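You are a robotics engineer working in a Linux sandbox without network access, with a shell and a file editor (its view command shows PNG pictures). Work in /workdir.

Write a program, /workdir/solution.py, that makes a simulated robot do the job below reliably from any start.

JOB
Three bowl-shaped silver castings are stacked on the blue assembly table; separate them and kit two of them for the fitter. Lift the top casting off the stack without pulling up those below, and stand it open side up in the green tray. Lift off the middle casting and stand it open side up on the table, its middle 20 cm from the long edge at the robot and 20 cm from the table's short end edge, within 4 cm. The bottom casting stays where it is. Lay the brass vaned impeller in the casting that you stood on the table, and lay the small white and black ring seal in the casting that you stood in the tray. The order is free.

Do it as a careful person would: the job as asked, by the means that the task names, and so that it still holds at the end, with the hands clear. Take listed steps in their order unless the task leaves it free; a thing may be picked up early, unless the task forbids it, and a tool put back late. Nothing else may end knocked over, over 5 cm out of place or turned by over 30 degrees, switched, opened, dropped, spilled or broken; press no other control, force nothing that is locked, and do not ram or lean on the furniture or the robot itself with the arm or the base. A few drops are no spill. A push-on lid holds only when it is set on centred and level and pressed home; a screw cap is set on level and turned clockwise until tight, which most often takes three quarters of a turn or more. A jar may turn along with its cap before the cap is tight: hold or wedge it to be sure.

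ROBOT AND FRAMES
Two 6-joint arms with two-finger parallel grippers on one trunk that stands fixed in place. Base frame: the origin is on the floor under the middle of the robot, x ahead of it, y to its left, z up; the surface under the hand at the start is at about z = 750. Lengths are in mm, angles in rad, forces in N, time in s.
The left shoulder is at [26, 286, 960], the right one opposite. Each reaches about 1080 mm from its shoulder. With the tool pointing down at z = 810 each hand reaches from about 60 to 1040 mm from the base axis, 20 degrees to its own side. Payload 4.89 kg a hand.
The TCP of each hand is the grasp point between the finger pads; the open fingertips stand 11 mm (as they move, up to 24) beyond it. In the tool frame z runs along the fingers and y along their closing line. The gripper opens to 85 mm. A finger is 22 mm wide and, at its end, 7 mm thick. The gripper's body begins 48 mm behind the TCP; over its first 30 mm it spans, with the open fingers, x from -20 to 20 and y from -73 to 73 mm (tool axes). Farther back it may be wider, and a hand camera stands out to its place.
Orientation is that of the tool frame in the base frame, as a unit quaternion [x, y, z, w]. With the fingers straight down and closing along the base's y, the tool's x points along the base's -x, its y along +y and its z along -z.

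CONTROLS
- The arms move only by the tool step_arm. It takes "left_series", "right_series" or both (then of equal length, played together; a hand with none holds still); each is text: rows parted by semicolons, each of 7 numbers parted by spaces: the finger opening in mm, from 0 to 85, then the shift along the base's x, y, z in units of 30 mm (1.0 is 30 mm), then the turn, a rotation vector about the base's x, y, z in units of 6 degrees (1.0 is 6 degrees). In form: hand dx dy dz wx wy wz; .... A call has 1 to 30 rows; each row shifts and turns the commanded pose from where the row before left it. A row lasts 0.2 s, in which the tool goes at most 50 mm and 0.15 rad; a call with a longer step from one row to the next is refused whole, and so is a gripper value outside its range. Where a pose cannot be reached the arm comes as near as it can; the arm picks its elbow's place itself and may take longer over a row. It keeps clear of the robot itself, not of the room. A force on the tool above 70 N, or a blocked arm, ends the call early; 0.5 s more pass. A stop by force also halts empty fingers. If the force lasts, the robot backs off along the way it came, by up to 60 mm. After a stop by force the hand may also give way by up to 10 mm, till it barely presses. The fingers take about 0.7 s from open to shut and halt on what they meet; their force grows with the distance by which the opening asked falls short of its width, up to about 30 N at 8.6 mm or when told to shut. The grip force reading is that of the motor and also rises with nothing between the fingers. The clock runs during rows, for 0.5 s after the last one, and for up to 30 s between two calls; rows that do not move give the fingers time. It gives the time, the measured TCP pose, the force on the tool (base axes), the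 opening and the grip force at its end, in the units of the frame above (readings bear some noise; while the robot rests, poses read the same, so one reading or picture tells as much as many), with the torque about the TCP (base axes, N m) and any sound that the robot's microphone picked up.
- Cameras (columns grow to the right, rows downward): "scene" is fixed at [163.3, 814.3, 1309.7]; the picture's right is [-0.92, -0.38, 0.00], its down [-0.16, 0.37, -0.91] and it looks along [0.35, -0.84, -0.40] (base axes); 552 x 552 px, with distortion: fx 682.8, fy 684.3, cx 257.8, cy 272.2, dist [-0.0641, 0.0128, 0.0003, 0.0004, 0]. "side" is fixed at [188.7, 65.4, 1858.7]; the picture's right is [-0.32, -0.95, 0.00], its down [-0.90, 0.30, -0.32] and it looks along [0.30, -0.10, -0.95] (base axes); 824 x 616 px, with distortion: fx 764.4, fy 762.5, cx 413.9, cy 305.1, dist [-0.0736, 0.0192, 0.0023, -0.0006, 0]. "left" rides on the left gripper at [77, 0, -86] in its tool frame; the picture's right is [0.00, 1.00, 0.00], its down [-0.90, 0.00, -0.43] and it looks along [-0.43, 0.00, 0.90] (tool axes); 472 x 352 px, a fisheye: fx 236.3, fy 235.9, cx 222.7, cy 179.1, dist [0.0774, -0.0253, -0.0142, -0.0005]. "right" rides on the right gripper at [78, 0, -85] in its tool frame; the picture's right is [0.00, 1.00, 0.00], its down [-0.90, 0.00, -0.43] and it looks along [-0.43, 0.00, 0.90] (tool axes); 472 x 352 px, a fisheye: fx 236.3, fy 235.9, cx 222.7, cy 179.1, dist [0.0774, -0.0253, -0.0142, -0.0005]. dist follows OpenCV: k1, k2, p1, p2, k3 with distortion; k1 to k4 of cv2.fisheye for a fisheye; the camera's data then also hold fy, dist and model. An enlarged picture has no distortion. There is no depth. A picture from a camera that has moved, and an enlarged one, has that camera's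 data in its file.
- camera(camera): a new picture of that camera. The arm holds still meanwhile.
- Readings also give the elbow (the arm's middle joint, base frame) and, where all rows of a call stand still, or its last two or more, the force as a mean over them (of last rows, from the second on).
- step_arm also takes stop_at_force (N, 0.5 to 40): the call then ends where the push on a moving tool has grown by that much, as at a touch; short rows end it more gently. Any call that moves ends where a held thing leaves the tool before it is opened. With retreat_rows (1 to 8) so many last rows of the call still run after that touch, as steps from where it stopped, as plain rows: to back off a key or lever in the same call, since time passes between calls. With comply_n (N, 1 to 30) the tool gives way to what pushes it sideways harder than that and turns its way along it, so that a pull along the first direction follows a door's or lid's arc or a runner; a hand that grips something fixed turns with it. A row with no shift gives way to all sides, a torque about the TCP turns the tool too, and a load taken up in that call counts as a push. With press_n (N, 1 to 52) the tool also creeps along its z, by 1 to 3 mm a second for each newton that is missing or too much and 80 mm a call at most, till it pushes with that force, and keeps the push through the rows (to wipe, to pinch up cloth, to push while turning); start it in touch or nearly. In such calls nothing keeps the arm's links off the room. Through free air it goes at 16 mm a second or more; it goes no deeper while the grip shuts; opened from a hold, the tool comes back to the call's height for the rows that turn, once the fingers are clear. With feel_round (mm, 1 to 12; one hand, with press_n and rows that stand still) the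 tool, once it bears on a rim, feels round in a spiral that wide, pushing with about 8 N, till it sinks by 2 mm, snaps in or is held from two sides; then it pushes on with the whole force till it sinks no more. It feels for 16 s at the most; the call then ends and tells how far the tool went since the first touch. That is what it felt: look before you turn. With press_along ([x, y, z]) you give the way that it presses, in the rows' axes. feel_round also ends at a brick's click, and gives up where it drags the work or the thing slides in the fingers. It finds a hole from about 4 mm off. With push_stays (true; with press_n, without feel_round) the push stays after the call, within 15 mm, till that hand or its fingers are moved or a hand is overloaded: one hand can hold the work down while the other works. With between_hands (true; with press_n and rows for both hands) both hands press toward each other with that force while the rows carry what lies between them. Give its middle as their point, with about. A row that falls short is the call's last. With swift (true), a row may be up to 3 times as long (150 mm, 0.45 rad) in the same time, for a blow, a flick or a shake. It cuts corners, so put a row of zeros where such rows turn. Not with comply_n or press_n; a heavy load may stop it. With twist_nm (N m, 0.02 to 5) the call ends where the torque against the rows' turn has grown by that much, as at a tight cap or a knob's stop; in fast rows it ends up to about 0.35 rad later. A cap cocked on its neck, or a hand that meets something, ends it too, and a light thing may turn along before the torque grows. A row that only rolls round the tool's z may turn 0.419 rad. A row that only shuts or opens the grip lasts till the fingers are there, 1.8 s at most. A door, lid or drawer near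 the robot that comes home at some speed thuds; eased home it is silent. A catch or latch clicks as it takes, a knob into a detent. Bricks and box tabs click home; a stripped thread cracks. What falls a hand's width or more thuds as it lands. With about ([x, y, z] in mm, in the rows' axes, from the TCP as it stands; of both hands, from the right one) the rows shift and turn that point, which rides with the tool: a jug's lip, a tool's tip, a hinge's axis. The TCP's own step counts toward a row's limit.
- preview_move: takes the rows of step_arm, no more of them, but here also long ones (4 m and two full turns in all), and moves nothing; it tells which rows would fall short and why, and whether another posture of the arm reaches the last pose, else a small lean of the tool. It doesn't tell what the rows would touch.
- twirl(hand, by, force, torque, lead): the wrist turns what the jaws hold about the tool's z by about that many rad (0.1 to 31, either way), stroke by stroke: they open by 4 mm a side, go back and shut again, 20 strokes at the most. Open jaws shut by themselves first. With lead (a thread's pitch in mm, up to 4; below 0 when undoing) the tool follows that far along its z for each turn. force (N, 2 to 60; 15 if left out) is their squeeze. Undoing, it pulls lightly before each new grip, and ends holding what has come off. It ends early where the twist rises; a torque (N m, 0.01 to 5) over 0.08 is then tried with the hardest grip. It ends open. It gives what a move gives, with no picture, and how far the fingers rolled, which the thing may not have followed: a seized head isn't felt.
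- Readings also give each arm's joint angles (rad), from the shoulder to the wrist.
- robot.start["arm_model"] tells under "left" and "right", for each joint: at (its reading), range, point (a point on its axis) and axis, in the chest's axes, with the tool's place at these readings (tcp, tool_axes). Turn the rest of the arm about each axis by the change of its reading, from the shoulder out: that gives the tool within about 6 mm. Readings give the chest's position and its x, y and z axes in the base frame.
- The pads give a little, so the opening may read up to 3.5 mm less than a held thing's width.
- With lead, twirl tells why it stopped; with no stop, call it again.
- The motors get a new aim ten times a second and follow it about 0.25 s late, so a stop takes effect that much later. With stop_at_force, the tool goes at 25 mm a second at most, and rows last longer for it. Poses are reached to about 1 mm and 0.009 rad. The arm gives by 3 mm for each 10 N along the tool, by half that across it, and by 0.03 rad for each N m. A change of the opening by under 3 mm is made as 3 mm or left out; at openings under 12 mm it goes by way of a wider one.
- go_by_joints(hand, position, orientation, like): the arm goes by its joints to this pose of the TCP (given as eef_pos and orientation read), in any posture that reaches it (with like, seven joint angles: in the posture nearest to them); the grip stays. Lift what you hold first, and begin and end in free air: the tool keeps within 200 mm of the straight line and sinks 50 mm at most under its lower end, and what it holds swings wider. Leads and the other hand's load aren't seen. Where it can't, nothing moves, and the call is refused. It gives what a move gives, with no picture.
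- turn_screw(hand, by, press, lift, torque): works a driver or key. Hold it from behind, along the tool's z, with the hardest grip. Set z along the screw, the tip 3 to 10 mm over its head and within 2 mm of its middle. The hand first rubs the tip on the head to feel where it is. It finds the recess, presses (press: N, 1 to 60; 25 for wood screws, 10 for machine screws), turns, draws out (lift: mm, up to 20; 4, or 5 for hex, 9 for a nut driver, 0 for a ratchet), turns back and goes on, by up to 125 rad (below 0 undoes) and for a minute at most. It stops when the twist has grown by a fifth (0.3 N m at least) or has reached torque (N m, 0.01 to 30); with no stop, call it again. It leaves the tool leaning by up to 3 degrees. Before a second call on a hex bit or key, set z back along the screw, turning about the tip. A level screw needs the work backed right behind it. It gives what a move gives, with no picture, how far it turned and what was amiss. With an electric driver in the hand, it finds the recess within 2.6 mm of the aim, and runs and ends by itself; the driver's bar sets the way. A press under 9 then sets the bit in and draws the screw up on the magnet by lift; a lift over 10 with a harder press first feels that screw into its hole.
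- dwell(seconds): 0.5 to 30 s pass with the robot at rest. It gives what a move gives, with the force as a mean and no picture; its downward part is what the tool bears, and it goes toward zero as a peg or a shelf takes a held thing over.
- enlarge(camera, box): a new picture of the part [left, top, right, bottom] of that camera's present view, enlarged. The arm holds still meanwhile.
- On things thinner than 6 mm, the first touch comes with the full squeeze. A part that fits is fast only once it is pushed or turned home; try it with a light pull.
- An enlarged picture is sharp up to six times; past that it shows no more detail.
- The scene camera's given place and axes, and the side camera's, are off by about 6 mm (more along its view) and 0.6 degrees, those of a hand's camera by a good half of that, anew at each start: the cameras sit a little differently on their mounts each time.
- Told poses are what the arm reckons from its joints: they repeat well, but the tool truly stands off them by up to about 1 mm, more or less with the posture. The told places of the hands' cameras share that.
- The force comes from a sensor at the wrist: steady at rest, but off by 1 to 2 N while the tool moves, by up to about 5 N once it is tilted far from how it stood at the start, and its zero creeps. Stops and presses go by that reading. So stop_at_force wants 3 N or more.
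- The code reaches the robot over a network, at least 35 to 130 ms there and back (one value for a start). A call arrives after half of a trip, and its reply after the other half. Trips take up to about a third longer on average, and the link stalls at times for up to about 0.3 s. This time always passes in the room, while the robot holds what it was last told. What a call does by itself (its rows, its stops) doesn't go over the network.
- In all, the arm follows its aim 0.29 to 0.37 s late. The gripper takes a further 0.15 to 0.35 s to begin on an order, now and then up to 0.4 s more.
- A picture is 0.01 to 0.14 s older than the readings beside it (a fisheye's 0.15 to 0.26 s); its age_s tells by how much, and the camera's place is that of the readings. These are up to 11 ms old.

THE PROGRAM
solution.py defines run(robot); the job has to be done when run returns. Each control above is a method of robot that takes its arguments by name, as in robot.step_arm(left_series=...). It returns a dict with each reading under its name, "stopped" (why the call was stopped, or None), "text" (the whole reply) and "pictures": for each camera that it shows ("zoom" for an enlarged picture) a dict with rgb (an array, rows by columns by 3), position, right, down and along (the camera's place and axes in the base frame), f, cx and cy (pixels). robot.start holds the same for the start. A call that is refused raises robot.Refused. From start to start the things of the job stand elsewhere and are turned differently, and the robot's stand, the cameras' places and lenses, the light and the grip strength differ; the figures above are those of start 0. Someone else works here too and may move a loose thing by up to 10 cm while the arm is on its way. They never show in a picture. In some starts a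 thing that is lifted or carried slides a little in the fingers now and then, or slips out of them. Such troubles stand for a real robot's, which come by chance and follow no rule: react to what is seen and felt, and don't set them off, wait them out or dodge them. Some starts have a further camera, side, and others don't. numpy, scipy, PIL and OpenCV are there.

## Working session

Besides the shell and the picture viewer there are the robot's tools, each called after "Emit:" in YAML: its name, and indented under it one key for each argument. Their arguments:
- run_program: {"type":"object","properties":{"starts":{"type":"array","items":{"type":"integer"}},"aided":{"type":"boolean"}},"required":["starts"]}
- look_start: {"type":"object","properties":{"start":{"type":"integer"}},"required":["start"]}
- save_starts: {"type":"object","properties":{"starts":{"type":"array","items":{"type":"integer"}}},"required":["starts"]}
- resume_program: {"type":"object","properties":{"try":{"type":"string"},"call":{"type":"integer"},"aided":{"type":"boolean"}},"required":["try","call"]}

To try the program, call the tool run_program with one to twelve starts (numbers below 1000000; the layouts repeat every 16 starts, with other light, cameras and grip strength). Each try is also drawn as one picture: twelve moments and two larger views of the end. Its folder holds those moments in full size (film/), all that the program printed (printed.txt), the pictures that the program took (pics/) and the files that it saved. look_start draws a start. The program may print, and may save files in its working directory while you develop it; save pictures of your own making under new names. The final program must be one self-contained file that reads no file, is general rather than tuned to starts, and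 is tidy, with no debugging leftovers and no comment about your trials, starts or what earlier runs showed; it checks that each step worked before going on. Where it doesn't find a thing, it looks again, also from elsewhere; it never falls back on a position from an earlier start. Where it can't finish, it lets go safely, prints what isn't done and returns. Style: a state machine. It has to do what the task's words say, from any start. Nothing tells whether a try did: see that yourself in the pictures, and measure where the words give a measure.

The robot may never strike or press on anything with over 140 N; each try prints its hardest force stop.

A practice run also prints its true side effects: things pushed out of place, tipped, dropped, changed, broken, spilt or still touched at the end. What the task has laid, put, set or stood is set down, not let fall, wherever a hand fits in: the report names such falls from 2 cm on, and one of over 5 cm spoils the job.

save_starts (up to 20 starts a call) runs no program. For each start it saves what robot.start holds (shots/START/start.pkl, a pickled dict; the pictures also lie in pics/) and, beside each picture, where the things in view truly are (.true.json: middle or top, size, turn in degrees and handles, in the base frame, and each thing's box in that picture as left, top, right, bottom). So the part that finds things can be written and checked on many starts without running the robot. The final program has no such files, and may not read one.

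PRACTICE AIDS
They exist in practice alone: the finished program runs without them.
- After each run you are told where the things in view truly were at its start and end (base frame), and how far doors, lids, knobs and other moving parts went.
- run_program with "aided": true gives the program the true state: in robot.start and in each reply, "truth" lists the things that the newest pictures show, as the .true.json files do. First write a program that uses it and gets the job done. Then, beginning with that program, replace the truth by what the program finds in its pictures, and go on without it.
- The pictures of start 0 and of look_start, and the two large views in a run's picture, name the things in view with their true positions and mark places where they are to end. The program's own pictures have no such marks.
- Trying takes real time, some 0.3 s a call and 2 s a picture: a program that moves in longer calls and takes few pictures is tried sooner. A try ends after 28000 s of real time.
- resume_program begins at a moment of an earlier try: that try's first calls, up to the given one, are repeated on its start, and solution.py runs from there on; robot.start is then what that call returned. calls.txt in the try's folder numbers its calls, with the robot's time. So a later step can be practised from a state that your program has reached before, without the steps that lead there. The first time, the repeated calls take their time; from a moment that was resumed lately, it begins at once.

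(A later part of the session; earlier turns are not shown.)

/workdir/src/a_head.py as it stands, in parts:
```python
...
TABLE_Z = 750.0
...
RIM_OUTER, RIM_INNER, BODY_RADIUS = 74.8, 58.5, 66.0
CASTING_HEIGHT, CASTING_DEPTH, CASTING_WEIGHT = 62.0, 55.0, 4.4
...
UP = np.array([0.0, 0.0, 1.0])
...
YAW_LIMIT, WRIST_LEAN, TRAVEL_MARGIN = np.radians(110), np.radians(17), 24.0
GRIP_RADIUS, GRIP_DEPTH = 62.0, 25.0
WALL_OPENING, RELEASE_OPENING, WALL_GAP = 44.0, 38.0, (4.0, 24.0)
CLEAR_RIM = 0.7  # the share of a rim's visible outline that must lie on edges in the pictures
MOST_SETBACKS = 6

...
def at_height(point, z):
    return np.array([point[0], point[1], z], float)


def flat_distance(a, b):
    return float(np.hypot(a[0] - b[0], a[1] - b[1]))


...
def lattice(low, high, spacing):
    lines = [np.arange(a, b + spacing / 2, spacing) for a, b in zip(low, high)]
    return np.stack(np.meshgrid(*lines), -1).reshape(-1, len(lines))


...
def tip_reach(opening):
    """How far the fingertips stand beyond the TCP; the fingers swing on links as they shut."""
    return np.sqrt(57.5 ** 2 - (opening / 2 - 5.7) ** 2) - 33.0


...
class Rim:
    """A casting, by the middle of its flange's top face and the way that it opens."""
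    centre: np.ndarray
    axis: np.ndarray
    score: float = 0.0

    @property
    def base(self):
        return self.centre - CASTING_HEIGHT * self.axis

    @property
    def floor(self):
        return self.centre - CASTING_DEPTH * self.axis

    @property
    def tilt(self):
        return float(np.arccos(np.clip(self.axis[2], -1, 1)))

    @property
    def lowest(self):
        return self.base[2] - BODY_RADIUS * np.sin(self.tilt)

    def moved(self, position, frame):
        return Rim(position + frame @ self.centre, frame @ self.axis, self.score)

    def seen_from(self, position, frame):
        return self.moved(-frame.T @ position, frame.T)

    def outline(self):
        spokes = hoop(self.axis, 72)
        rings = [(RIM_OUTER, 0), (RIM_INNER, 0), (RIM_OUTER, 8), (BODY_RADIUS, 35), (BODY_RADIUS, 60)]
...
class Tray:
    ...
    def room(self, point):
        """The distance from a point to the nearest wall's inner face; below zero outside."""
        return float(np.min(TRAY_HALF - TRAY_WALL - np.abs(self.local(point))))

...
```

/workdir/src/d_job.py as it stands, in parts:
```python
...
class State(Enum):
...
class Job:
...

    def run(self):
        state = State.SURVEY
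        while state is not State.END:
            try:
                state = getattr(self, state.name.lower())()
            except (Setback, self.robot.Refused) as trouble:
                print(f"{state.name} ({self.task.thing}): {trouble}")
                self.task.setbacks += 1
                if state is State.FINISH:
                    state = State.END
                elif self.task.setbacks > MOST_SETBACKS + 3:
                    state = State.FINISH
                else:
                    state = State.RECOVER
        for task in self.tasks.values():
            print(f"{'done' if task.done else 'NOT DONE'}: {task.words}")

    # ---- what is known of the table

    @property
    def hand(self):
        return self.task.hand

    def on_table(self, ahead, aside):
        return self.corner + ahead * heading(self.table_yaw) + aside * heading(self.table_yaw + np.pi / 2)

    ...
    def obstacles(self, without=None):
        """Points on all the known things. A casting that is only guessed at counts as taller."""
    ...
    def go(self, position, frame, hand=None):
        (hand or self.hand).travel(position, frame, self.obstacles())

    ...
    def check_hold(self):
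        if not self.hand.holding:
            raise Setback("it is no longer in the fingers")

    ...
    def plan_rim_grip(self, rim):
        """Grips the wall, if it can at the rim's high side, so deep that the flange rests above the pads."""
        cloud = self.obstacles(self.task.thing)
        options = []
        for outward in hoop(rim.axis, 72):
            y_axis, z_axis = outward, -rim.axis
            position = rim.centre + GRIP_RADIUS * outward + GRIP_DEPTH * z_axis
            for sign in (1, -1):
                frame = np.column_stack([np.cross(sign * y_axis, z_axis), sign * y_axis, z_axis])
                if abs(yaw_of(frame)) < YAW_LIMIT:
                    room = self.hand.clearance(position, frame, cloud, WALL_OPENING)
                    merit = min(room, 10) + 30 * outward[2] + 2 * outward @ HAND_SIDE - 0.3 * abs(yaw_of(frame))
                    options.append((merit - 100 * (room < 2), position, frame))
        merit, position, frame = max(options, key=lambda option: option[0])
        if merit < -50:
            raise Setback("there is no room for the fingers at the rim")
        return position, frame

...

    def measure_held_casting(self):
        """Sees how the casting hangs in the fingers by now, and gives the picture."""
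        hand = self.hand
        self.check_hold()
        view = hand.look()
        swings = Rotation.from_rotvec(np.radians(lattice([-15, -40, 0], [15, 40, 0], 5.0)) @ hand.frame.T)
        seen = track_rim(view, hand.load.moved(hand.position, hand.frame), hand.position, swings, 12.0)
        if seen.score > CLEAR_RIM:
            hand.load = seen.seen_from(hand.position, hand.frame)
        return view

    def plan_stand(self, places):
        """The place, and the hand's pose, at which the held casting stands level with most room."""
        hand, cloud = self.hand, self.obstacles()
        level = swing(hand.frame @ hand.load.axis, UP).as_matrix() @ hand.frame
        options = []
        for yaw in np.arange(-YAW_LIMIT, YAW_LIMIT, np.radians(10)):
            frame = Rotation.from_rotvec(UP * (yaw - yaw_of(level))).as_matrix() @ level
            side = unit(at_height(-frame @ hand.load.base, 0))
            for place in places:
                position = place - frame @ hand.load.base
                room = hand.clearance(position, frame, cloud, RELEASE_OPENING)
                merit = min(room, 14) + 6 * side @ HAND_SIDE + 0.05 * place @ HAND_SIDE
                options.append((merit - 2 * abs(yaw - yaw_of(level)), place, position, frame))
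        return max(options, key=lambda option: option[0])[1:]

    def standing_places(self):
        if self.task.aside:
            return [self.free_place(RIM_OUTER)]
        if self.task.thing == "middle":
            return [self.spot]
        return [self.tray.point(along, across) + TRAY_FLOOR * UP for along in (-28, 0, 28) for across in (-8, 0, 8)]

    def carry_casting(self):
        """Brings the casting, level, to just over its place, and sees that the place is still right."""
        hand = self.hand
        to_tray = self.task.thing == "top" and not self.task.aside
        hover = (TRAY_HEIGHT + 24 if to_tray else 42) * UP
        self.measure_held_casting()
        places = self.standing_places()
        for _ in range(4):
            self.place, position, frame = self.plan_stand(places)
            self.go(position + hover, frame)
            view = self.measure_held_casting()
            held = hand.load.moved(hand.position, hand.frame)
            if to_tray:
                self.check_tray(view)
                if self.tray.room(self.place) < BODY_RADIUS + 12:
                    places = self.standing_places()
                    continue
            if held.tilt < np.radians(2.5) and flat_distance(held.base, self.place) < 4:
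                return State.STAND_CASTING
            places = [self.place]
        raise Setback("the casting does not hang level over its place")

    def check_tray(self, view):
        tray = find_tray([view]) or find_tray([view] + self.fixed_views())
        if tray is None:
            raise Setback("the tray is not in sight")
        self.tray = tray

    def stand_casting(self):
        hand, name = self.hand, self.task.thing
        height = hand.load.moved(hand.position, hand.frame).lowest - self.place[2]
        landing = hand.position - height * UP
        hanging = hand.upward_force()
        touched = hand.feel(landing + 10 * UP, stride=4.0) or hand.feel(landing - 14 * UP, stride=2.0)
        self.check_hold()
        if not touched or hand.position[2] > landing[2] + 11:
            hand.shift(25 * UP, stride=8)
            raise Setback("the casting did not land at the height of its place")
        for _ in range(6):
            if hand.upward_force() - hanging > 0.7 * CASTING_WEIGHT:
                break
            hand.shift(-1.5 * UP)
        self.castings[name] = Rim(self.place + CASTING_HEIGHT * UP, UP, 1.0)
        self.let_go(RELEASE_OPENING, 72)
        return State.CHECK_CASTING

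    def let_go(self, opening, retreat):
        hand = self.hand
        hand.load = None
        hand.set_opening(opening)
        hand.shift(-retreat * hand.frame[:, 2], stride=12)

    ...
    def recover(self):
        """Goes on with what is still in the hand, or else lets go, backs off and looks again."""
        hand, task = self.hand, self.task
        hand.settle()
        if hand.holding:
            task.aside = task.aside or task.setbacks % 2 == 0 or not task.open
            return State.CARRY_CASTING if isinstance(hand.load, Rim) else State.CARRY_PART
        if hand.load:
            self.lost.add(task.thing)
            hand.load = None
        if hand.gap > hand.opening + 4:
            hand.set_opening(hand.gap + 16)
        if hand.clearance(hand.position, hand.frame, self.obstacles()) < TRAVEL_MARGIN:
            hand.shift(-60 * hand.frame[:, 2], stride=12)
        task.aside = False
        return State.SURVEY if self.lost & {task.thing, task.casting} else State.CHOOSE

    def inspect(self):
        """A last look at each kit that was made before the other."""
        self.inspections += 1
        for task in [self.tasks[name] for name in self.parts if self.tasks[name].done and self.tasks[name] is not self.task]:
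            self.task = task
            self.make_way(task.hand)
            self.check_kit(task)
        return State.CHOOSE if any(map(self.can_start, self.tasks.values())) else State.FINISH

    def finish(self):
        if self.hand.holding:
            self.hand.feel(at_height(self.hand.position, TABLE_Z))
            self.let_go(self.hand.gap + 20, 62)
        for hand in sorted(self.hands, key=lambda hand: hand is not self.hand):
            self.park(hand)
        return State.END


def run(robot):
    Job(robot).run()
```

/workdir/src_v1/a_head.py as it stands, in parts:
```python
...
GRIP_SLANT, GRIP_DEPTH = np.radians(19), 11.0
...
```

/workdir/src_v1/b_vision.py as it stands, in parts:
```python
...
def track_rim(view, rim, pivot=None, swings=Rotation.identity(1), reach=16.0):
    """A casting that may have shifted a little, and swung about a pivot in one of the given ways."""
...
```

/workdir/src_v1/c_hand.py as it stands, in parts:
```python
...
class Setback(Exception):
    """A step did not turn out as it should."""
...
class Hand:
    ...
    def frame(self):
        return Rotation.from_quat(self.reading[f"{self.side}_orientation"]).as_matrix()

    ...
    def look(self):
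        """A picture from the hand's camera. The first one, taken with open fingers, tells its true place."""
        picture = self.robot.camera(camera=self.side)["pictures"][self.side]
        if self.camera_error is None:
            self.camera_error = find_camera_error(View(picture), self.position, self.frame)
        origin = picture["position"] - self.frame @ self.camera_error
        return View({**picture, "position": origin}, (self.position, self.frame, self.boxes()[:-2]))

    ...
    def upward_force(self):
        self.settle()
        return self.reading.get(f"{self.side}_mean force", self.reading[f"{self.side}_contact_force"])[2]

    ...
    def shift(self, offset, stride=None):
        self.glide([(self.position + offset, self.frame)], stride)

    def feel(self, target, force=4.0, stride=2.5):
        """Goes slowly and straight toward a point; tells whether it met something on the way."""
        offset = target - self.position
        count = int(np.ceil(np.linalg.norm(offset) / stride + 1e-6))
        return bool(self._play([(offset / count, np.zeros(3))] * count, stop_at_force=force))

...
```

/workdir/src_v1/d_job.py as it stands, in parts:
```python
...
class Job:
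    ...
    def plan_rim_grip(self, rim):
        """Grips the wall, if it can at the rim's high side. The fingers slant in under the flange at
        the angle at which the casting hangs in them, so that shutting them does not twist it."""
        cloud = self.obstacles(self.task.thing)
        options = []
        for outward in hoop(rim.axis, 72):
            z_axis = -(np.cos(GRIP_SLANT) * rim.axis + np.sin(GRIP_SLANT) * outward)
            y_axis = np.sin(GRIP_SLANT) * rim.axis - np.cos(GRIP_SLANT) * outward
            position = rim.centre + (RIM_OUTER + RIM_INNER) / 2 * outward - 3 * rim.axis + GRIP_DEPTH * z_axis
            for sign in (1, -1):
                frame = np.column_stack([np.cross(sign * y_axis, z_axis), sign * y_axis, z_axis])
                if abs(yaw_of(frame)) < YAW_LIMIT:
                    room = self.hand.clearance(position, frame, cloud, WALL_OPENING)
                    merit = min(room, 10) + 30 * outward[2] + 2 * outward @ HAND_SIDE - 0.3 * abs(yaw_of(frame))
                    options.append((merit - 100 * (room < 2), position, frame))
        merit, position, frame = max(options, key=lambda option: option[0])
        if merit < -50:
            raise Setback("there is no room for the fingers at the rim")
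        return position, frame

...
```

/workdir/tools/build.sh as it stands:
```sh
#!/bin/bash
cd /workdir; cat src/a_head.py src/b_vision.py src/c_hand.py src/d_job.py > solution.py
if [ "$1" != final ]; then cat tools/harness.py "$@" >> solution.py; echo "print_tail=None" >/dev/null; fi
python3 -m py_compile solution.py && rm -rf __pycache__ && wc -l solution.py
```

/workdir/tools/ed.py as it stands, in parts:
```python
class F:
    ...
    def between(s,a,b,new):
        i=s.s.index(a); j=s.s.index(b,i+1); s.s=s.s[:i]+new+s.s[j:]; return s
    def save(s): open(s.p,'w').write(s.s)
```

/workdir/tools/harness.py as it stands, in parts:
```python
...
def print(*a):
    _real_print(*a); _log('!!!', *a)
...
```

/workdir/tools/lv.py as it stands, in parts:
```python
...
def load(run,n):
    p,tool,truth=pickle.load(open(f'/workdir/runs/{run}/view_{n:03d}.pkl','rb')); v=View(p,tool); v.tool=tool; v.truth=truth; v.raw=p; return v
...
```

```bash
cd /workdir; cat > /tmp/e1.py <<'EOF'
import sys; sys.path.insert(0,'/workdir')
from tools.ed import F
F('a_head').sub('GRIP_RADIUS, GRIP_DEPTH = 62.0, 25.0','GRIP_RADIUS, GRIP_DEPTH, GRIP_SLANT = 62.0, 23.0, np.radians(12)')\
 .sub('WALL_OPENING, RELEASE_OPENING, WALL_GAP = 44.0, 38.0, (4.0, 24.0)','WALL_OPENING, RELEASE_OPENING, WALL_GAP = 44.0, 38.0, (6.0, 26.0)')\
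 .sub('MOST_SETBACKS = 6','MOST_SETBACKS, MOST_STEPS = 6, 300').save()
f=F('d_job')
f.between('    def run(self):','    # ---- what is known','''    def run(self):
        state, steps = State.SURVEY, 0
        while state is not State.END:
            steps += 1
            if steps == MOST_STEPS:
                state = State.FINISH
            try:
                state = getattr(self, state.name.lower())()
            except (Setback, self.robot.Refused) as trouble:
                print(f"{state.name} ({self.task.thing}): {trouble}")
                self.task.setbacks += 1
                state = State.END if state is State.FINISH else State.RECOVER
        for task in self.tasks.values():
            print(f"{'done' if task.done else 'NOT DONE'}: {task.words}")

''')
f.between('        """Grips the wall, if it can','        cloud = self.obstacles(self.task.thing)\n        options = []\n        for outward','''        """Grips the wall deeply, if it can at the rim's high side. The fingers slant in under the flange
        at the angle at which the casting hangs in them, so that shutting them does not twist it."""
''')
f.sub('''            y_axis, z_axis = outward, -rim.axis
            position = rim.centre + GRIP_RADIUS * outward + GRIP_DEPTH * z_axis
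''','''            z_axis = -(np.cos(GRIP_SLANT) * rim.axis + np.sin(GRIP_SLANT) * outward)
            y_axis = np.sin(GRIP_SLANT) * rim.axis - np.cos(GRIP_SLANT) * outward
            position = rim.centre + GRIP_RADIUS * outward - GRIP_DEPTH * rim.axis
''')
f.between('    def measure_held_casting(self):','    def plan_stand','''    @property
    def held_casting(self):
        return self.hand.load.moved(self.hand.position, self.hand.frame)

    def measure_held_casting(self, view):
        """Sees how the casting hangs in the fingers by now; tells whether the picture showed that."""
        hand = self.hand
        for slide, most in (0, [15, 20, 10]), (10, [40, 40, 0]), (30, [40, 40, 0]):
            pivot = hand.position + slide * hand.frame[:, 2]
            swings = Rotation.from_rotvec(np.radians(lattice(np.negative(most), most, 5.0)) @ hand.frame.T)
            seen = track_rim(view, hand.load.moved(pivot, hand.frame), pivot, swings, 12.0)
            if seen.score > CLEAR_RIM:
                hand.load = seen.seen_from(hand.position, hand.frame)
                return True
        return False

''')
f.between('        self.measure_held_casting()\n        places','    def check_tray','''        self.check_hold()
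        self.measure_held_casting(hand.look())
        places = self.standing_places()
        for tolerance in np.radians([2.5, 2.5, 5, 15]):
            self.place, position, frame = self.plan_stand(places)
            self.go(position + hover, frame)
            self.check_hold()
            view = hand.look()
            self.measure_held_casting(view)
            if to_tray:
                self.check_tray(view)
                if self.tray.room(self.place) < BODY_RADIUS + 12:
                    places = self.standing_places()
                    continue
            held = self.held_casting
            if held.tilt < tolerance and flat_distance(held.base, self.place) < 90 * tolerance:
                return State.STAND_CASTING
            places = [self.place]
        raise Setback("the casting does not hang level over its place")

''')
f.between('    def stand_casting(self):','    def let_go','''    def stand_casting(self):
        """Lowers the casting until its place bears it. One that has slid in the fingers touches early."""
        hand = self.hand
        landing = hand.position - (self.held_casting.lowest - self.place[2]) * UP
        deepest = at_height(landing, self.place[2] + tip_reach(hand.gap) + 7)
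        hanging = hand.upward_force()
        if not hand.feel(landing + 10 * UP, stride=4.0):
            hand.feel(deepest, stride=2.0)
        self.check_hold()
        if hand.position[2] > landing[2] + 8:
            if self.measure_held_casting(hand.look()) and self.held_casting.lowest > self.place[2] + 8:
                hand.shift(25 * UP, stride=8)
                raise Setback("the casting met something above its place")
        if hand.position[2] > landing[2] + 8 or self.held_casting.tilt > np.radians(4):
            hand.feel(deepest, force=7.0, stride=2.0)
        while hand.upward_force() - hanging < 0.7 * CASTING_WEIGHT and hand.position[2] > deepest[2] + 1:
            hand.shift(-1.5 * UP)
        self.castings[self.task.thing] = Rim(self.place + CASTING_HEIGHT * UP, UP, 1.0)
        self.let_go(RELEASE_OPENING, 72)
        return State.CHECK_CASTING

''')
f.sub('''        if hand.holding:
            task.aside = task.aside or task.setbacks % 2 == 0 or not task.open
            return State.CARRY_CASTING if isinstance(hand.load, Rim) else State.CARRY_PART
        if hand.load:
            self.lost.add(task.thing)
            hand.load = None
''','''        if hand.holding and task.setbacks <= MOST_SETBACKS + 2:
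            task.aside = task.aside or task.setbacks % 2 == 0 or not task.open
            return State.CARRY_CASTING if isinstance(hand.load, Rim) else State.CARRY_PART
        if hand.load:
            self.lost.add(task.thing)
            self.put_down()
''')
f.sub('''    def inspect(self):''','''    def put_down(self):
        """Lowers what may still be in the hand onto what is under it, and lets go."""
        if self.hand.holding:
            self.hand.feel(at_height(self.hand.position, TABLE_Z), force=7.0)
            self.let_go(self.hand.gap + 20, 72)
        self.hand.load = None

    def inspect(self):''')
f.sub('''        if self.hand.holding:
            self.hand.feel(at_height(self.hand.position, TABLE_Z))
            self.let_go(self.hand.gap + 20, 62)
        for hand in sorted''','''        self.put_down()
        for hand in sorted''')
f.save()
EOF
python3 /tmp/e1.py && tools/build.sh
```

```text
1392 solution.py
```

Emit:
run_program:
  starts: [17,33,49,23,39,26,42,28,44,3,6,15]
  aided: true

```text
start 17: the program ran to its end; ended at 228 s after 114 calls; force stops 0; side effects: none; picture: runs/011_start17/film.png
truly, at the start (base frame, mm): volute casting middle [467.0, 5.0, 897.0], turned -96.0 degrees; finished tray top [584.0, 284.0, 754.0], turned 83.0 degrees; volute casting middle [472.0, -4.0, 841.0], turned -90.0 degrees; line end top [500.0, -50.0, 750.0], turned -90.0 degrees; brass impeller middle [293.0, 4.0, 758.0], turned 47.0 degrees; shaft seal middle [364.0, 83.0, 759.0], turned -17.0 degrees; cable hank middle [765.0, 386.0, 1135.0], turned -90.0 degrees; cable hank middle [765.0, 511.0, 1155.0], turned -90.0 degrees; volute casting middle [470.0, 0.0, 781.0], turned -90.0 degrees; finished tray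 middle [584.0, 284.0, 770.0], turned 83.0 degrees; submersible pump middle [377.0, 539.0, 904.0], turned -84.0 degrees
truly, at the end (base frame, mm): volute casting middle [573.0, 284.0, 785.0], turned -94.0 degrees; finished tray top [584.0, 284.0, 754.0], turned 83.0 degrees; volute casting middle [451.0, -214.0, 781.0], turned -120.0 degrees; line end top [500.0, -50.0, 750.0], turned -90.0 degrees; brass impeller middle [450.0, -214.0, 766.0], turned 44.0 degrees; shaft seal middle [572.0, 297.0, 771.0], turned -117.0 degrees; submersible pump middle [377.0, 539.0, 904.0], turned -84.0 degrees; cable hank middle [765.0, 386.0, 1135.0], turned -90.0 degrees; cable hank middle [765.0, 511.0, 1155.0], turned -90.0 degrees; submersible pump middle [379.0, 633.0, 890.0], turned -94.0 degrees; submersible pump middle [583.0, 582.0, 921.0], turned -96.0 degrees; cable hank middle [765.0, 636.0, 1175.0], turned -90.0 degrees
done: stand the top casting in the tray
done: stand the middle casting on its spot
done: lay the impeller in the casting on the table
done: lay the seal in the casting in the tray

start 33: the program ran to its end; ended at 230 s after 114 calls; force stops 0; side effects: none; picture: runs/011_start33/film.png
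truly, at the start (base frame, mm): volute casting middle [467.0, 5.0, 897.0], turned -96.0 degrees; finished tray top [584.0, 284.0, 754.0], turned 83.0 degrees; volute casting middle [472.0, -4.0, 841.0], turned -90.0 degrees; line end top [500.0, -50.0, 750.0], turned -90.0 degrees; brass impeller middle [293.0, 4.0, 758.0], turned 47.0 degrees; shaft seal middle [364.0, 83.0, 759.0], turned -17.0 degrees; cable hank middle [765.0, 386.0, 1135.0], turned -90.0 degrees; cable hank middle [765.0, 511.0, 1155.0], turned -90.0 degrees; finished tray middle [584.0, 284.0, 770.0], turned 83.0 degrees; volute casting middle [470.0, 0.0, 781.0], turned -90.0 degrees; submersible pump middle [377.0, 539.0, 904.0], turned -84.0 degrees; submersible pump middle [583.0, 582.0, 921.0], turned -96.0 degrees
truly, at the end (base frame, mm): volute casting middle [579.0, 286.0, 785.0], turned -145.0 degrees; finished tray top [584.0, 284.0, 754.0], turned 83.0 degrees; volute casting middle [451.0, -225.0, 781.0], turned -120.0 degrees; line end top [500.0, -50.0, 750.0], turned -90.0 degrees; brass impeller middle [448.0, -225.0, 766.0], turned 45.0 degrees; shaft seal middle [579.0, 300.0, 771.0], turned -67.0 degrees; submersible pump middle [377.0, 539.0, 904.0], turned -84.0 degrees; cable hank middle [765.0, 386.0, 1135.0], turned -90.0 degrees; cable hank middle [765.0, 511.0, 1155.0], turned -90.0 degrees; submersible pump middle [379.0, 633.0, 890.0], turned -94.0 degrees; submersible pump middle [583.0, 582.0, 921.0], turned -96.0 degrees
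CARRY_CASTING (middle): stopped in row 5 (right hand): the held thing left the tool; the commanded pose is now the measured one
done: stand the top casting in the tray
done: stand the middle casting on its spot
done: lay the impeller in the casting on the table
done: lay the seal in the casting in the tray

start 49: the program ran to its end; ended at 220 s after 116 calls; force stops 0; side effects: none; picture: runs/011_start49/film.png
truly, at the start (base frame, mm): volute casting middle [467.0, 5.0, 897.0], turned -96.0 degrees; finished tray top [584.0, 284.0, 754.0], turned 83.0 degrees; volute casting middle [472.0, -4.0, 841.0], turned -90.0 degrees; brass impeller middle [293.0, 4.0, 758.0], turned 47.0 degrees; shaft seal middle [364.0, 83.0, 759.0], turned -17.0 degrees; cable hank middle [765.0, 386.0, 1135.0], turned -90.0 degrees; cable hank middle [765.0, 511.0, 1155.0], turned -90.0 degrees; finished tray middle [584.0, 284.0, 770.0], turned 83.0 degrees; volute casting middle [470.0, 0.0, 781.0], turned -90.0 degrees
truly, at the end (base frame, mm): volute casting middle [573.0, 283.0, 785.0], turned -125.0 degrees; finished tray top [584.0, 284.0, 754.0], turned 83.0 degrees; volute casting middle [449.0, -216.0, 781.0], turned -117.0 degrees; line end top [500.0, -50.0, 750.0], turned -90.0 degrees; brass impeller middle [446.0, -214.0, 766.0], turned 44.0 degrees; shaft seal middle [574.0, 299.0, 771.0], turned -104.0 degrees; submersible pump middle [377.0, 539.0, 904.0], turned -84.0 degrees; cable hank middle [765.0, 386.0, 1135.0], turned -90.0 degrees; cable hank middle [765.0, 511.0, 1155.0], turned -90.0 degrees; submersible pump middle [379.0, 633.0, 890.0], turned -94.0 degrees; submersible pump middle [583.0, 582.0, 921.0], turned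 -96.0 degrees
done: stand the top casting in the tray
done: stand the middle casting on its spot
done: lay the impeller in the casting on the table
done: lay the seal in the casting in the tray

start 23: the program ran to its end; ended at 245 s after 127 calls; force stops 0; side effects: none; picture: runs/011_start23/film.png
truly, at the start (base frame, mm): volute casting middle [517.0, 5.0, 897.0], turned -96.0 degrees; finished tray top [573.0, 300.0, 754.0], turned 21.0 degrees; volute casting middle [522.0, -4.0, 841.0], turned -90.0 degrees; line end top [550.0, -50.0, 750.0], turned -90.0 degrees; brass impeller middle [352.0, 8.0, 758.0], turned 95.0 degrees; shaft seal middle [415.0, -48.0, 759.0], turned -172.0 degrees; cable hank middle [815.0, 386.0, 1135.0], turned -90.0 degrees; finished tray middle [573.0, 300.0, 770.0], turned 21.0 degrees; cable hank middle [815.0, 511.0, 1155.0], turned -90.0 degrees; volute casting middle [520.0, 0.0, 781.0], turned -90.0 degrees
truly, at the end (base frame, mm): volute casting middle [568.0, 297.0, 785.0], turned -143.0 degrees; finished tray top [573.0, 300.0, 754.0], turned 21.0 degrees; volute casting middle [499.0, -221.0, 781.0], turned -118.0 degrees; line end top [550.0, -50.0, 750.0], turned -90.0 degrees; brass impeller middle [497.0, -221.0, 766.0], turned 96.0 degrees; shaft seal middle [569.0, 313.0, 771.0], turned 99.0 degrees; submersible pump middle [427.0, 539.0, 904.0], turned -84.0 degrees; submersible pump middle [429.0, 633.0, 890.0], turned -94.0 degrees; cable hank middle [815.0, 386.0, 1135.0], turned -90.0 degrees; cable hank middle [815.0, 511.0, 1155.0], turned -90.0 degrees
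GRIP_PART (seal): the fingers shut to 0 mm, which is not the seal
done: stand the top casting in the tray
done: stand the middle casting on its spot
done: lay the impeller in the casting on the table
done: lay the seal in the casting in the tray

start 39: the program ran to its end; ended at 224 s after 121 calls; force stops 0; side effects: none; picture: runs/011_start39/film.png
truly, at the start (base frame, mm): volute casting middle [517.0, 5.0, 897.0], turned -96.0 degrees; finished tray top [573.0, 300.0, 754.0], turned 21.0 degrees; volute casting middle [522.0, -4.0, 841.0], turned -90.0 degrees; brass impeller middle [352.0, 8.0, 758.0], turned 95.0 degrees; shaft seal middle [415.0, -48.0, 759.0], turned -172.0 degrees; finished tray middle [573.0, 300.0, 770.0], turned 21.0 degrees; cable hank middle [815.0, 386.0, 1135.0], turned -90.0 degrees; volute casting middle [520.0, 0.0, 781.0], turned -90.0 degrees; submersible pump middle [427.0, 539.0, 904.0], turned -84.0 degrees; cable hank middle [815.0, 511.0, 1155.0], turned -90.0 degrees
truly, at the end (base frame, mm): volute casting middle [569.0, 299.0, 785.0], turned -144.0 degrees; finished tray top [573.0, 300.0, 754.0], turned 21.0 degrees; volute casting middle [501.0, -218.0, 781.0], turned -118.0 degrees; line end top [550.0, -50.0, 750.0], turned -90.0 degrees; brass impeller middle [499.0, -220.0, 766.0], turned 104.0 degrees; shaft seal middle [570.0, 313.0, 771.0], turned 66.0 degrees; submersible pump middle [427.0, 539.0, 904.0], turned -84.0 degrees; submersible pump middle [429.0, 633.0, 890.0], turned -94.0 degrees; cable hank middle [815.0, 386.0, 1135.0], turned -90.0 degrees; cable hank middle [815.0, 511.0, 1155.0], turned -90.0 degrees
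done: stand the top casting in the tray
done: stand the middle casting on its spot
done: lay the impeller in the casting on the table
done: lay the seal in the casting in the tray

start 26: the program ran to its end; ended at 222 s after 114 calls; force stops 0; side effects: none; picture: runs/011_start26/film.png
truly, at the start (base frame, mm): volute casting middle [467.0, -45.0, 897.0], turned -96.0 degrees; finished tray top [512.0, 241.0, 754.0], turned 169.0 degrees; volute casting middle [472.0, -54.0, 841.0], turned -90.0 degrees; brass impeller middle [330.0, 51.0, 758.0], turned -34.0 degrees; shaft seal middle [327.0, 121.0, 759.0], turned 179.0 degrees; cable hank middle [765.0, 336.0, 1135.0], turned -90.0 degrees; cable hank middle [765.0, 461.0, 1155.0], turned -90.0 degrees; finished tray middle [512.0, 241.0, 770.0], turned 169.0 degrees; cable hank middle [995.0, 300.0, 1135.0], turned -90.0 degrees; submersible pump middle [583.0, 532.0, 921.0], turned -96.0 degrees; cable hank middle [765.0, 586.0, 1175.0], turned -90.0 degrees; volute casting middle [470.0, -50.0, 781.0], turned -90.0 degrees; submersible pump middle [377.0, 489.0, 904.0], turned -84.0 degrees
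truly, at the end (base frame, mm): volute casting middle [486.0, 251.0, 785.0], turned -75.0 degrees; finished tray top [512.0, 241.0, 754.0], turned 169.0 degrees; volute casting middle [448.0, -269.0, 781.0], turned -119.0 degrees; line end top [500.0, -100.0, 750.0], turned -90.0 degrees; brass impeller middle [446.0, -269.0, 766.0], turned 7.0 degrees; shaft seal middle [486.0, 267.0, 771.0], turned 179.0 degrees; submersible pump middle [377.0, 489.0, 904.0], turned -84.0 degrees; cable hank middle [765.0, 336.0, 1135.0], turned -90.0 degrees; cable hank middle [765.0, 461.0, 1155.0], turned -90.0 degrees; submersible pump middle [379.0, 583.0, 890.0], turned -94.0 degrees; submersible pump middle [583.0, 532.0, 921.0], turned -96.0 degrees
done: stand the top casting in the tray
done: stand the middle casting on its spot
done: lay the impeller in the casting on the table
done: lay the seal in the casting in the tray

start 42: the program ran to its end; ended at 231 s after 114 calls; force stops 0; side effects: none; picture: runs/011_start42/film.png
truly, at the start (base frame, mm): volute casting middle [467.0, -45.0, 897.0], turned -96.0 degrees; finished tray top [512.0, 241.0, 754.0], turned 169.0 degrees; volute casting middle [472.0, -54.0, 841.0], turned -90.0 degrees; brass impeller middle [330.0, 51.0, 758.0], turned -34.0 degrees; shaft seal middle [327.0, 121.0, 759.0], turned 179.0 degrees; cable hank middle [765.0, 336.0, 1135.0], turned -90.0 degrees; cable hank middle [765.0, 461.0, 1155.0], turned -90.0 degrees; cable hank middle [765.0, 586.0, 1175.0], turned -90.0 degrees; submersible pump middle [583.0, 532.0, 921.0], turned -96.0 degrees; finished tray middle [512.0, 241.0, 770.0], turned 169.0 degrees; submersible pump middle [377.0,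 489.0, 904.0], turned -84.0 degrees; volute casting middle [470.0, -50.0, 781.0], turned -90.0 degrees; cable hank middle [765.0, 656.0, 1115.0], turned -90.0 degrees; submersible pump middle [583.0, 630.0, 890.0], turned -89.0 degrees; submersible pump middle [379.0, 583.0, 890.0], turned -94.0 degrees
truly, at the end (base frame, mm): volute casting middle [487.0, 253.0, 785.0], turned -80.0 degrees; finished tray top [512.0, 241.0, 754.0], turned 169.0 degrees; volute casting middle [449.0, -270.0, 781.0], turned -120.0 degrees; line end top [500.0, -100.0, 750.0], turned -90.0 degrees; brass impeller middle [448.0, -269.0, 766.0], turned 1.0 degrees; shaft seal middle [487.0, 265.0, 771.0], turned 179.0 degrees; submersible pump middle [377.0, 489.0, 904.0], turned -84.0 degrees; cable hank middle [765.0, 336.0, 1135.0], turned -90.0 degrees; cable hank middle [765.0, 461.0, 1155.0], turned -90.0 degrees; submersible pump middle [379.0, 583.0, 890.0], turned -94.0 degrees; submersible pump middle [583.0, 532.0, 921.0], turned -96.0 degrees
done: stand the top casting in the tray
done: stand the middle casting on its spot
done: lay the impeller in the casting on the table
done: lay the seal in the casting in the tray

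start 28: the program ran to its end; ended at 225 s after 116 calls; force stops 0; side effects: none; picture: runs/011_start28/film.png
truly, at the start (base frame, mm): volute casting middle [567.0, 55.0, 897.0], turned -96.0 degrees; finished tray top [628.0, 379.0, 754.0], turned -12.0 degrees; volute casting middle [572.0, 46.0, 841.0], turned -90.0 degrees; brass impeller middle [411.0, 12.0, 758.0], turned -26.0 degrees; shaft seal middle [444.0, -81.0, 759.0], turned 86.0 degrees; volute casting middle [570.0, 50.0, 781.0], turned -90.0 degrees; finished tray middle [628.0, 379.0, 770.0], turned -12.0 degrees; cable hank middle [865.0, 436.0, 1135.0], turned -90.0 degrees; submersible pump middle [477.0, 589.0, 904.0], turned -84.0 degrees
truly, at the end (base frame, mm): volute casting middle [600.0, 390.0, 785.0], turned -94.0 degrees; finished tray top [628.0, 379.0, 754.0], turned -12.0 degrees; volute casting middle [550.0, -169.0, 781.0], turned -117.0 degrees; line end top [600.0, 0.0, 750.0], turned -90.0 degrees; brass impeller middle [548.0, -171.0, 766.0], turned -25.0 degrees; shaft seal middle [599.0, 404.0, 771.0], turned 2.0 degrees; submersible pump middle [477.0, 589.0, 904.0], turned -84.0 degrees
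done: stand the top casting in the tray
done: stand the middle casting on its spot
done: lay the impeller in the casting on the table
done: lay the seal in the casting in the tray

start 44: the program ran to its end; ended at 253 s after 125 calls; force stops 0; side effects: none; picture: runs/011_start44/film.png
truly, at the start (base frame, mm): volute casting middle [567.0, 55.0, 897.0], turned -96.0 degrees; finished tray top [628.0, 379.0, 754.0], turned -12.0 degrees; volute casting middle [572.0, 46.0, 841.0], turned -90.0 degrees; brass impeller middle [411.0, 12.0, 758.0], turned -26.0 degrees; shaft seal middle [444.0, -81.0, 759.0], turned 86.0 degrees; cable hank middle [865.0, 436.0, 1135.0], turned -90.0 degrees; cable hank middle [865.0, 561.0, 1155.0], turned -90.0 degrees; finished tray middle [628.0, 379.0, 770.0], turned -12.0 degrees; submersible pump middle [477.0, 589.0, 904.0], turned -84.0 degrees; submersible pump middle [683.0, 632.0, 921.0], turned -96.0 degrees; cable hank middle [865.0, 686.0, 1175.0], turned -90.0 degrees; volute casting middle [570.0, 50.0, 781.0], turned -90.0 degrees; submersible pump middle [479.0, 683.0, 890.0], turned -94.0 degrees; submersible pump middle [683.0, 730.0, 890.0], turned -89.0 degrees
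truly, at the end (base frame, mm): volute casting middle [599.0, 388.0, 785.0], turned -74.0 degrees; finished tray top [628.0, 379.0, 754.0], turned -12.0 degrees; volute casting middle [551.0, -169.0, 781.0], turned -120.0 degrees; line end top [600.0, 0.0, 750.0], turned -90.0 degrees; brass impeller middle [548.0, -171.0, 766.0], turned -25.0 degrees; shaft seal middle [598.0, 403.0, 771.0], turned 5.0 degrees; submersible pump middle [477.0, 589.0, 904.0], turned -84.0 degrees
GRIP_PART (seal): the fingers shut to 0 mm, which is not the seal
done: stand the top casting in the tray
done: stand the middle casting on its spot
done: lay the impeller in the casting on the table
done: lay the seal in the casting in the tray

start 3: the program ran to its end; ended at 239 s after 125 calls; force stops 0; side effects: none; picture: runs/011_start3/film.png
truly, at the start (base frame, mm): volute casting middle [567.0, -45.0, 897.0], turned -96.0 degrees; finished tray top [759.0, 299.0, 754.0], turned -108.0 degrees; volute casting middle [572.0, -54.0, 841.0], turned -90.0 degrees; brass impeller middle [436.0, -126.0, 758.0], turned 51.0 degrees; shaft seal middle [418.0, -48.0, 759.0], turned 67.0 degrees; cable hank middle [865.0, 336.0, 1135.0], turned -90.0 degrees; volute casting middle [570.0, -50.0, 781.0], turned -90.0 degrees; finished tray middle [759.0, 299.0, 770.0], turned -108.0 degrees; cable hank middle [865.0, 461.0, 1155.0], turned -90.0 degrees; submersible pump middle [477.0, 489.0, 904.0], turned -84.0 degrees
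truly, at the end (base frame, mm): volute casting middle [752.0, 299.0, 785.0], turned -105.0 degrees; finished tray top [759.0, 299.0, 754.0], turned -108.0 degrees; volute casting middle [546.0, -268.0, 781.0], turned -120.0 degrees; line end top [600.0, -100.0, 750.0], turned -90.0 degrees; brass impeller middle [545.0, -268.0, 766.0], turned 67.0 degrees; shaft seal middle [751.0, 314.0, 771.0], turned -20.0 degrees; submersible pump middle [477.0, 489.0, 904.0], turned -84.0 degrees; submersible pump middle [479.0, 583.0, 890.0], turned -94.0 degrees
GRIP_PART (seal): the fingers shut to 0 mm, which is not the seal
done: stand the top casting in the tray
done: stand the middle casting on its spot
done: lay the impeller in the casting on the table
done: lay the seal in the casting in the tray

start 6: the program ran to its end; ended at 224 s after 114 calls; force stops 0; side effects: none; picture: runs/011_start6/film.png
truly, at the start (base frame, mm): volute casting middle [567.0, 5.0, 897.0], turned -96.0 degrees; finished tray top [734.0, 303.0, 754.0], turned 128.0 degrees; volute casting middle [572.0, -4.0, 841.0], turned -90.0 degrees; line end top [600.0, -50.0, 750.0], turned -90.0 degrees; brass impeller middle [406.0, -204.0, 758.0], turned -158.0 degrees; shaft seal middle [490.0, 216.0, 759.0], turned -23.0 degrees; cable hank middle [865.0, 386.0, 1135.0], turned -90.0 degrees; cable hank middle [865.0, 511.0, 1155.0], turned -90.0 degrees; submersible pump middle [683.0, 582.0, 921.0], turned -96.0 degrees; finished tray middle [734.0, 303.0, 770.0], turned 128.0 degrees; submersible pump middle [477.0, 539.0, 904.0], turned -84.0 degrees; cable hank middle [865.0, 636.0, 1175.0], turned -90.0 degrees; submersible pump middle [479.0, 633.0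, 890.0], turned -94.0 degrees; submersible pump middle [683.0, 680.0, 890.0], turned -89.0 degrees; cable hank middle [865.0, 706.0, 1115.0], turned -90.0 degrees
truly, at the end (base frame, mm): volute casting middle [730.0, 296.0, 785.0], turned -104.0 degrees; finished tray top [734.0, 303.0, 754.0], turned 127.0 degrees; volute casting middle [553.0, -222.0, 781.0], turned -118.0 degrees; line end top [600.0, -50.0, 750.0], turned -90.0 degrees; brass impeller middle [550.0, -223.0, 766.0], turned -163.0 degrees; shaft seal middle [728.0, 310.0, 771.0], turned -21.0 degrees; submersible pump middle [477.0, 539.0, 904.0], turned -84.0 degrees; submersible pump middle [479.0, 633.0, 890.0], turned -94.0 degrees
done: stand the top casting in the tray
done: stand the middle casting on its spot
done: lay the impeller in the casting on the table
done: lay the seal in the casting in the tray

start 15: the program ran to its end; ended at 261 s after 134 calls; force stops 0; side effects: none; picture: runs/011_start15/film.png
truly, at the start (base frame, mm): volute casting middle [517.0, 5.0, 897.0], turned -96.0 degrees; finished tray top [684.0, 328.0, 754.0], turned -84.0 degrees; volute casting middle [522.0, -4.0, 841.0], turned -90.0 degrees; line end top [550.0, -50.0, 750.0], turned -90.0 degrees; brass impeller middle [363.0, -264.0, 758.0], turned -167.0 degrees; shaft seal middle [517.0, 129.0, 759.0], turned 156.0 degrees; cable hank middle [815.0, 386.0, 1135.0], turned -90.0 degrees; volute casting middle [520.0, 0.0, 781.0], turned -90.0 degrees; cable hank middle [815.0, 511.0, 1155.0], turned -90.0 degrees; finished tray middle [684.0, 328.0, 770.0], turned -84.0 degrees
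truly, at the end (base frame, mm): volute casting middle [676.0, 324.0, 785.0], turned -139.0 degrees; finished tray top [684.0, 328.0, 754.0], turned -84.0 degrees; volute casting middle [500.0, -218.0, 781.0], turned -118.0 degrees; line end top [550.0, -50.0, 750.0], turned -90.0 degrees; brass impeller middle [496.0, -218.0, 766.0], turned -171.0 degrees; shaft seal middle [674.0, 337.0, 771.0], turned 157.0 degrees; submersible pump middle [427.0, 539.0, 904.0], turned -84.0 degrees; submersible pump middle [429.0, 633.0, 890.0], turned -94.0 degrees; cable hank middle [815.0, 386.0, 1135.0], turned -90.0 degrees; cable hank middle [815.0, 511.0, 1155.0], turned -90.0 degrees
CARRY_PART (impeller): stopped in row 8 (right hand): the held thing left the tool; the commanded pose is now the measured one
done: stand the top casting in the tray
done: stand the middle casting on its spot
done: lay the impeller in the casting on the table
done: lay the seal in the casting in the tray
```

```bash
cd /workdir; awk '/> GRIP_CASTING middle/{p=1} /> FIND_PART/{p=0} p' runs/011_start33/log.txt | cut -c1-190 | head -70; for s in 17 49 23 39 26 42 28 44 3 6 15; do echo $s $(grep -A3 '> CARRY_CASTING' runs/011_start$s/log.txt | grep track_rim | awk '{for(i=1;i<=NF;i++) if($i=="tilt"||$i=="score") printf "%s ", $(i+1); printf "| "}'); done
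```

```text
  > GRIP_CASTING middle t88
      #44 t90.2 r [500.1 -43.7 997.5] F [0.4, 1.1, -0.2] gap 44.5  
      #45 t92.4 r [495.1 -59.4 937.6] F [-0.3, 0.2, -0.1] gap 44.5  
      #46 cam right vol:579,286,785/0 vol:472,-4,841/11 bra:293,4,758/0 sha:364,83,759/0 vol:470,0,781/0 fin:584,284,770/0
    track_rim(1) 0.0s: [467.7   0.8 870.9] tilt 11.2 score 0.98 err [-1.8 -0.6 -0.5]
      #47 t97.8 r [495.2 -57.3 859.5] F [0.1, 0.2, 0.3] gap 44.5 5.0 
      #48 t99.1 r [495.2 -57.3 859.6] F [-0.4, 0.1, 0.1] gap 44.5  
      #49 t101.0 r [495.3 -57.5 859.4] F [0.5, -1.0, -0.1] gap 17.2  
      #50 t103.3 r [495.7 -57.1 881.6] F [0.3, -0.1, -5.2] gap 16.8  
      #51 t104.7 r [495.7 -57.1 881.5] F [0.1, 0.6, -5.4] gap 16.8  
  > CARRY_CASTING middle t105
      #52 cam right vol:579,286,785/0 vol:473,-3,862/12 bra:293,4,758/0 sha:364,83,759/0 vol:470,0,781/0 fin:584,284,770/0
    track_rim(1) 0.0s: [469.2   2.8 891.5] tilt 11.5 score 0.90 err [-1.1  0.2 -0.9]
      #53 t109.0 r [ 443.6 -281.4  832.4] F [-0.5, -0.2, -3.2] gap 17.2  
      #54 cam right vol:579,286,785/0 vol:449,-212,784/3 bra:293,4,758/0 sha:364,83,759/0 vol:470,0,781/0
    track_rim(1) 0.7s: [ 448.2 -210.   815. ] tilt 3.3 score 0.98 err [-1.5  0.4  0. ]
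      #55 t111.2 r [ 441.3 -291.9  866.5] F [-0.4, -0.8, -0.5] gap 0.0  stopped in row 5 (right hand): the held thing left the tool; the commanded pose is now the
!!! CARRY_CASTING (middle): stopped in row 5 (right hand): the held thing left the tool; the commanded pose is now the measured one
  > RECOVER middle t111
      #56 t112.5 r [ 441.5 -291.9  866.3] F [-0.3, -0.7, -0.5] gap 0.0  
  > SURVEY middle t112
      #57 t115.3 r [ 441.5 -291.9  866.4] F [-0.3, -1.2, -1.0] gap 85.2  
      #58 t118.2 r [ 419.6 -219.9 1150.3] F [-0.3, 0.4, -0.1] gap 85.2  
      #59 cam right vol:579,286,785/0 vol:451,-225,781/0 bra:293,4,758/0 sha:364,83,759/0 vol:470,0,781/0
      #60 t120.6 r [ 400.2 -380.2 1189.9] F [0.0, 0.5, -0.4] gap 85.2  
      #61 t123.1 l [ 459.8  170.2 1149.7] F [0.2, 0.7, 0.7] gap 85.2  
      #62 cam left vol:579,286,785/0 vol:451,-225,781/0 bra:293,4,758/0 sha:364,83,759/0 vol:470,0,781/0 fin:584,284,770/0
    find_rims(2) 2.3s: ['[575.9 283.6 816. ] tilt 0.3 score 1.00 err [-3.1 -2.2 -0. ]', '[466.1  -0.8 810.5] tilt 0.3 score 0.95 err [-3.7 -0.7 -1.5]', '[ 445.7 -224.7  808.5] tilt 5.6 score
  > CHOOSE middle t123
      #63 t128.1 l [ 399.8  379.8 1190.1] F [0.3, 0.3, 0.6] gap 85.2  
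  > FIND_CASTING middle t128
      #64 t130.8 r [ 471.1 -224.3  980.7] F [0.3, 0.2, 0.3] gap 85.2  
      #65 cam right vol:579,286,785/0 vol:451,-225,781/0 bra:293,4,758/0 sha:364,83,759/0 vol:470,0,781/0
    find_rims(1) 0.6s: ['[ 447.2 -226.   811.4] tilt 0.9 score 0.90 err [-3.4 -1.1 -0.6]']
      #66 t133.2 r [ 481.5 -271.3  935.5] F [0.2, 0.4, -0.2] gap 85.2  
      #67 cam right vol:579,286,785/0 vol:451,-225,781/0 bra:293,4,758/0 sha:364,83,759/0 vol:470,0,781/0
    find_rims(2) 0.7s: ['[ 448.1 -225.6  811.8] tilt 0.6 score 0.90 err [-3.2 -0.8 -0.2]']
  > CHOOSE middle t133
17 37.4 0.89 | 12.6 0.93 |
49 36.8 0.88 | 11.5 0.94 |
23 36.9 0.86 | 13.6 0.95 |
39 36.1 0.88 | 12.3 0.95 |
26 37.2 0.90 | 12.6 0.93 |
42 36.2 0.90 | 11.8 0.90 |
28 36.5 0.90 | 12.0 0.95 |
44 37.8 0.95 | 12.5 0.96 |
3 38.5 0.85 | 11.7 0.89 |
6 36.7 0.90 | 12.6 0.94 |
15 36.1 0.86 | 12.4 0.91 |
```

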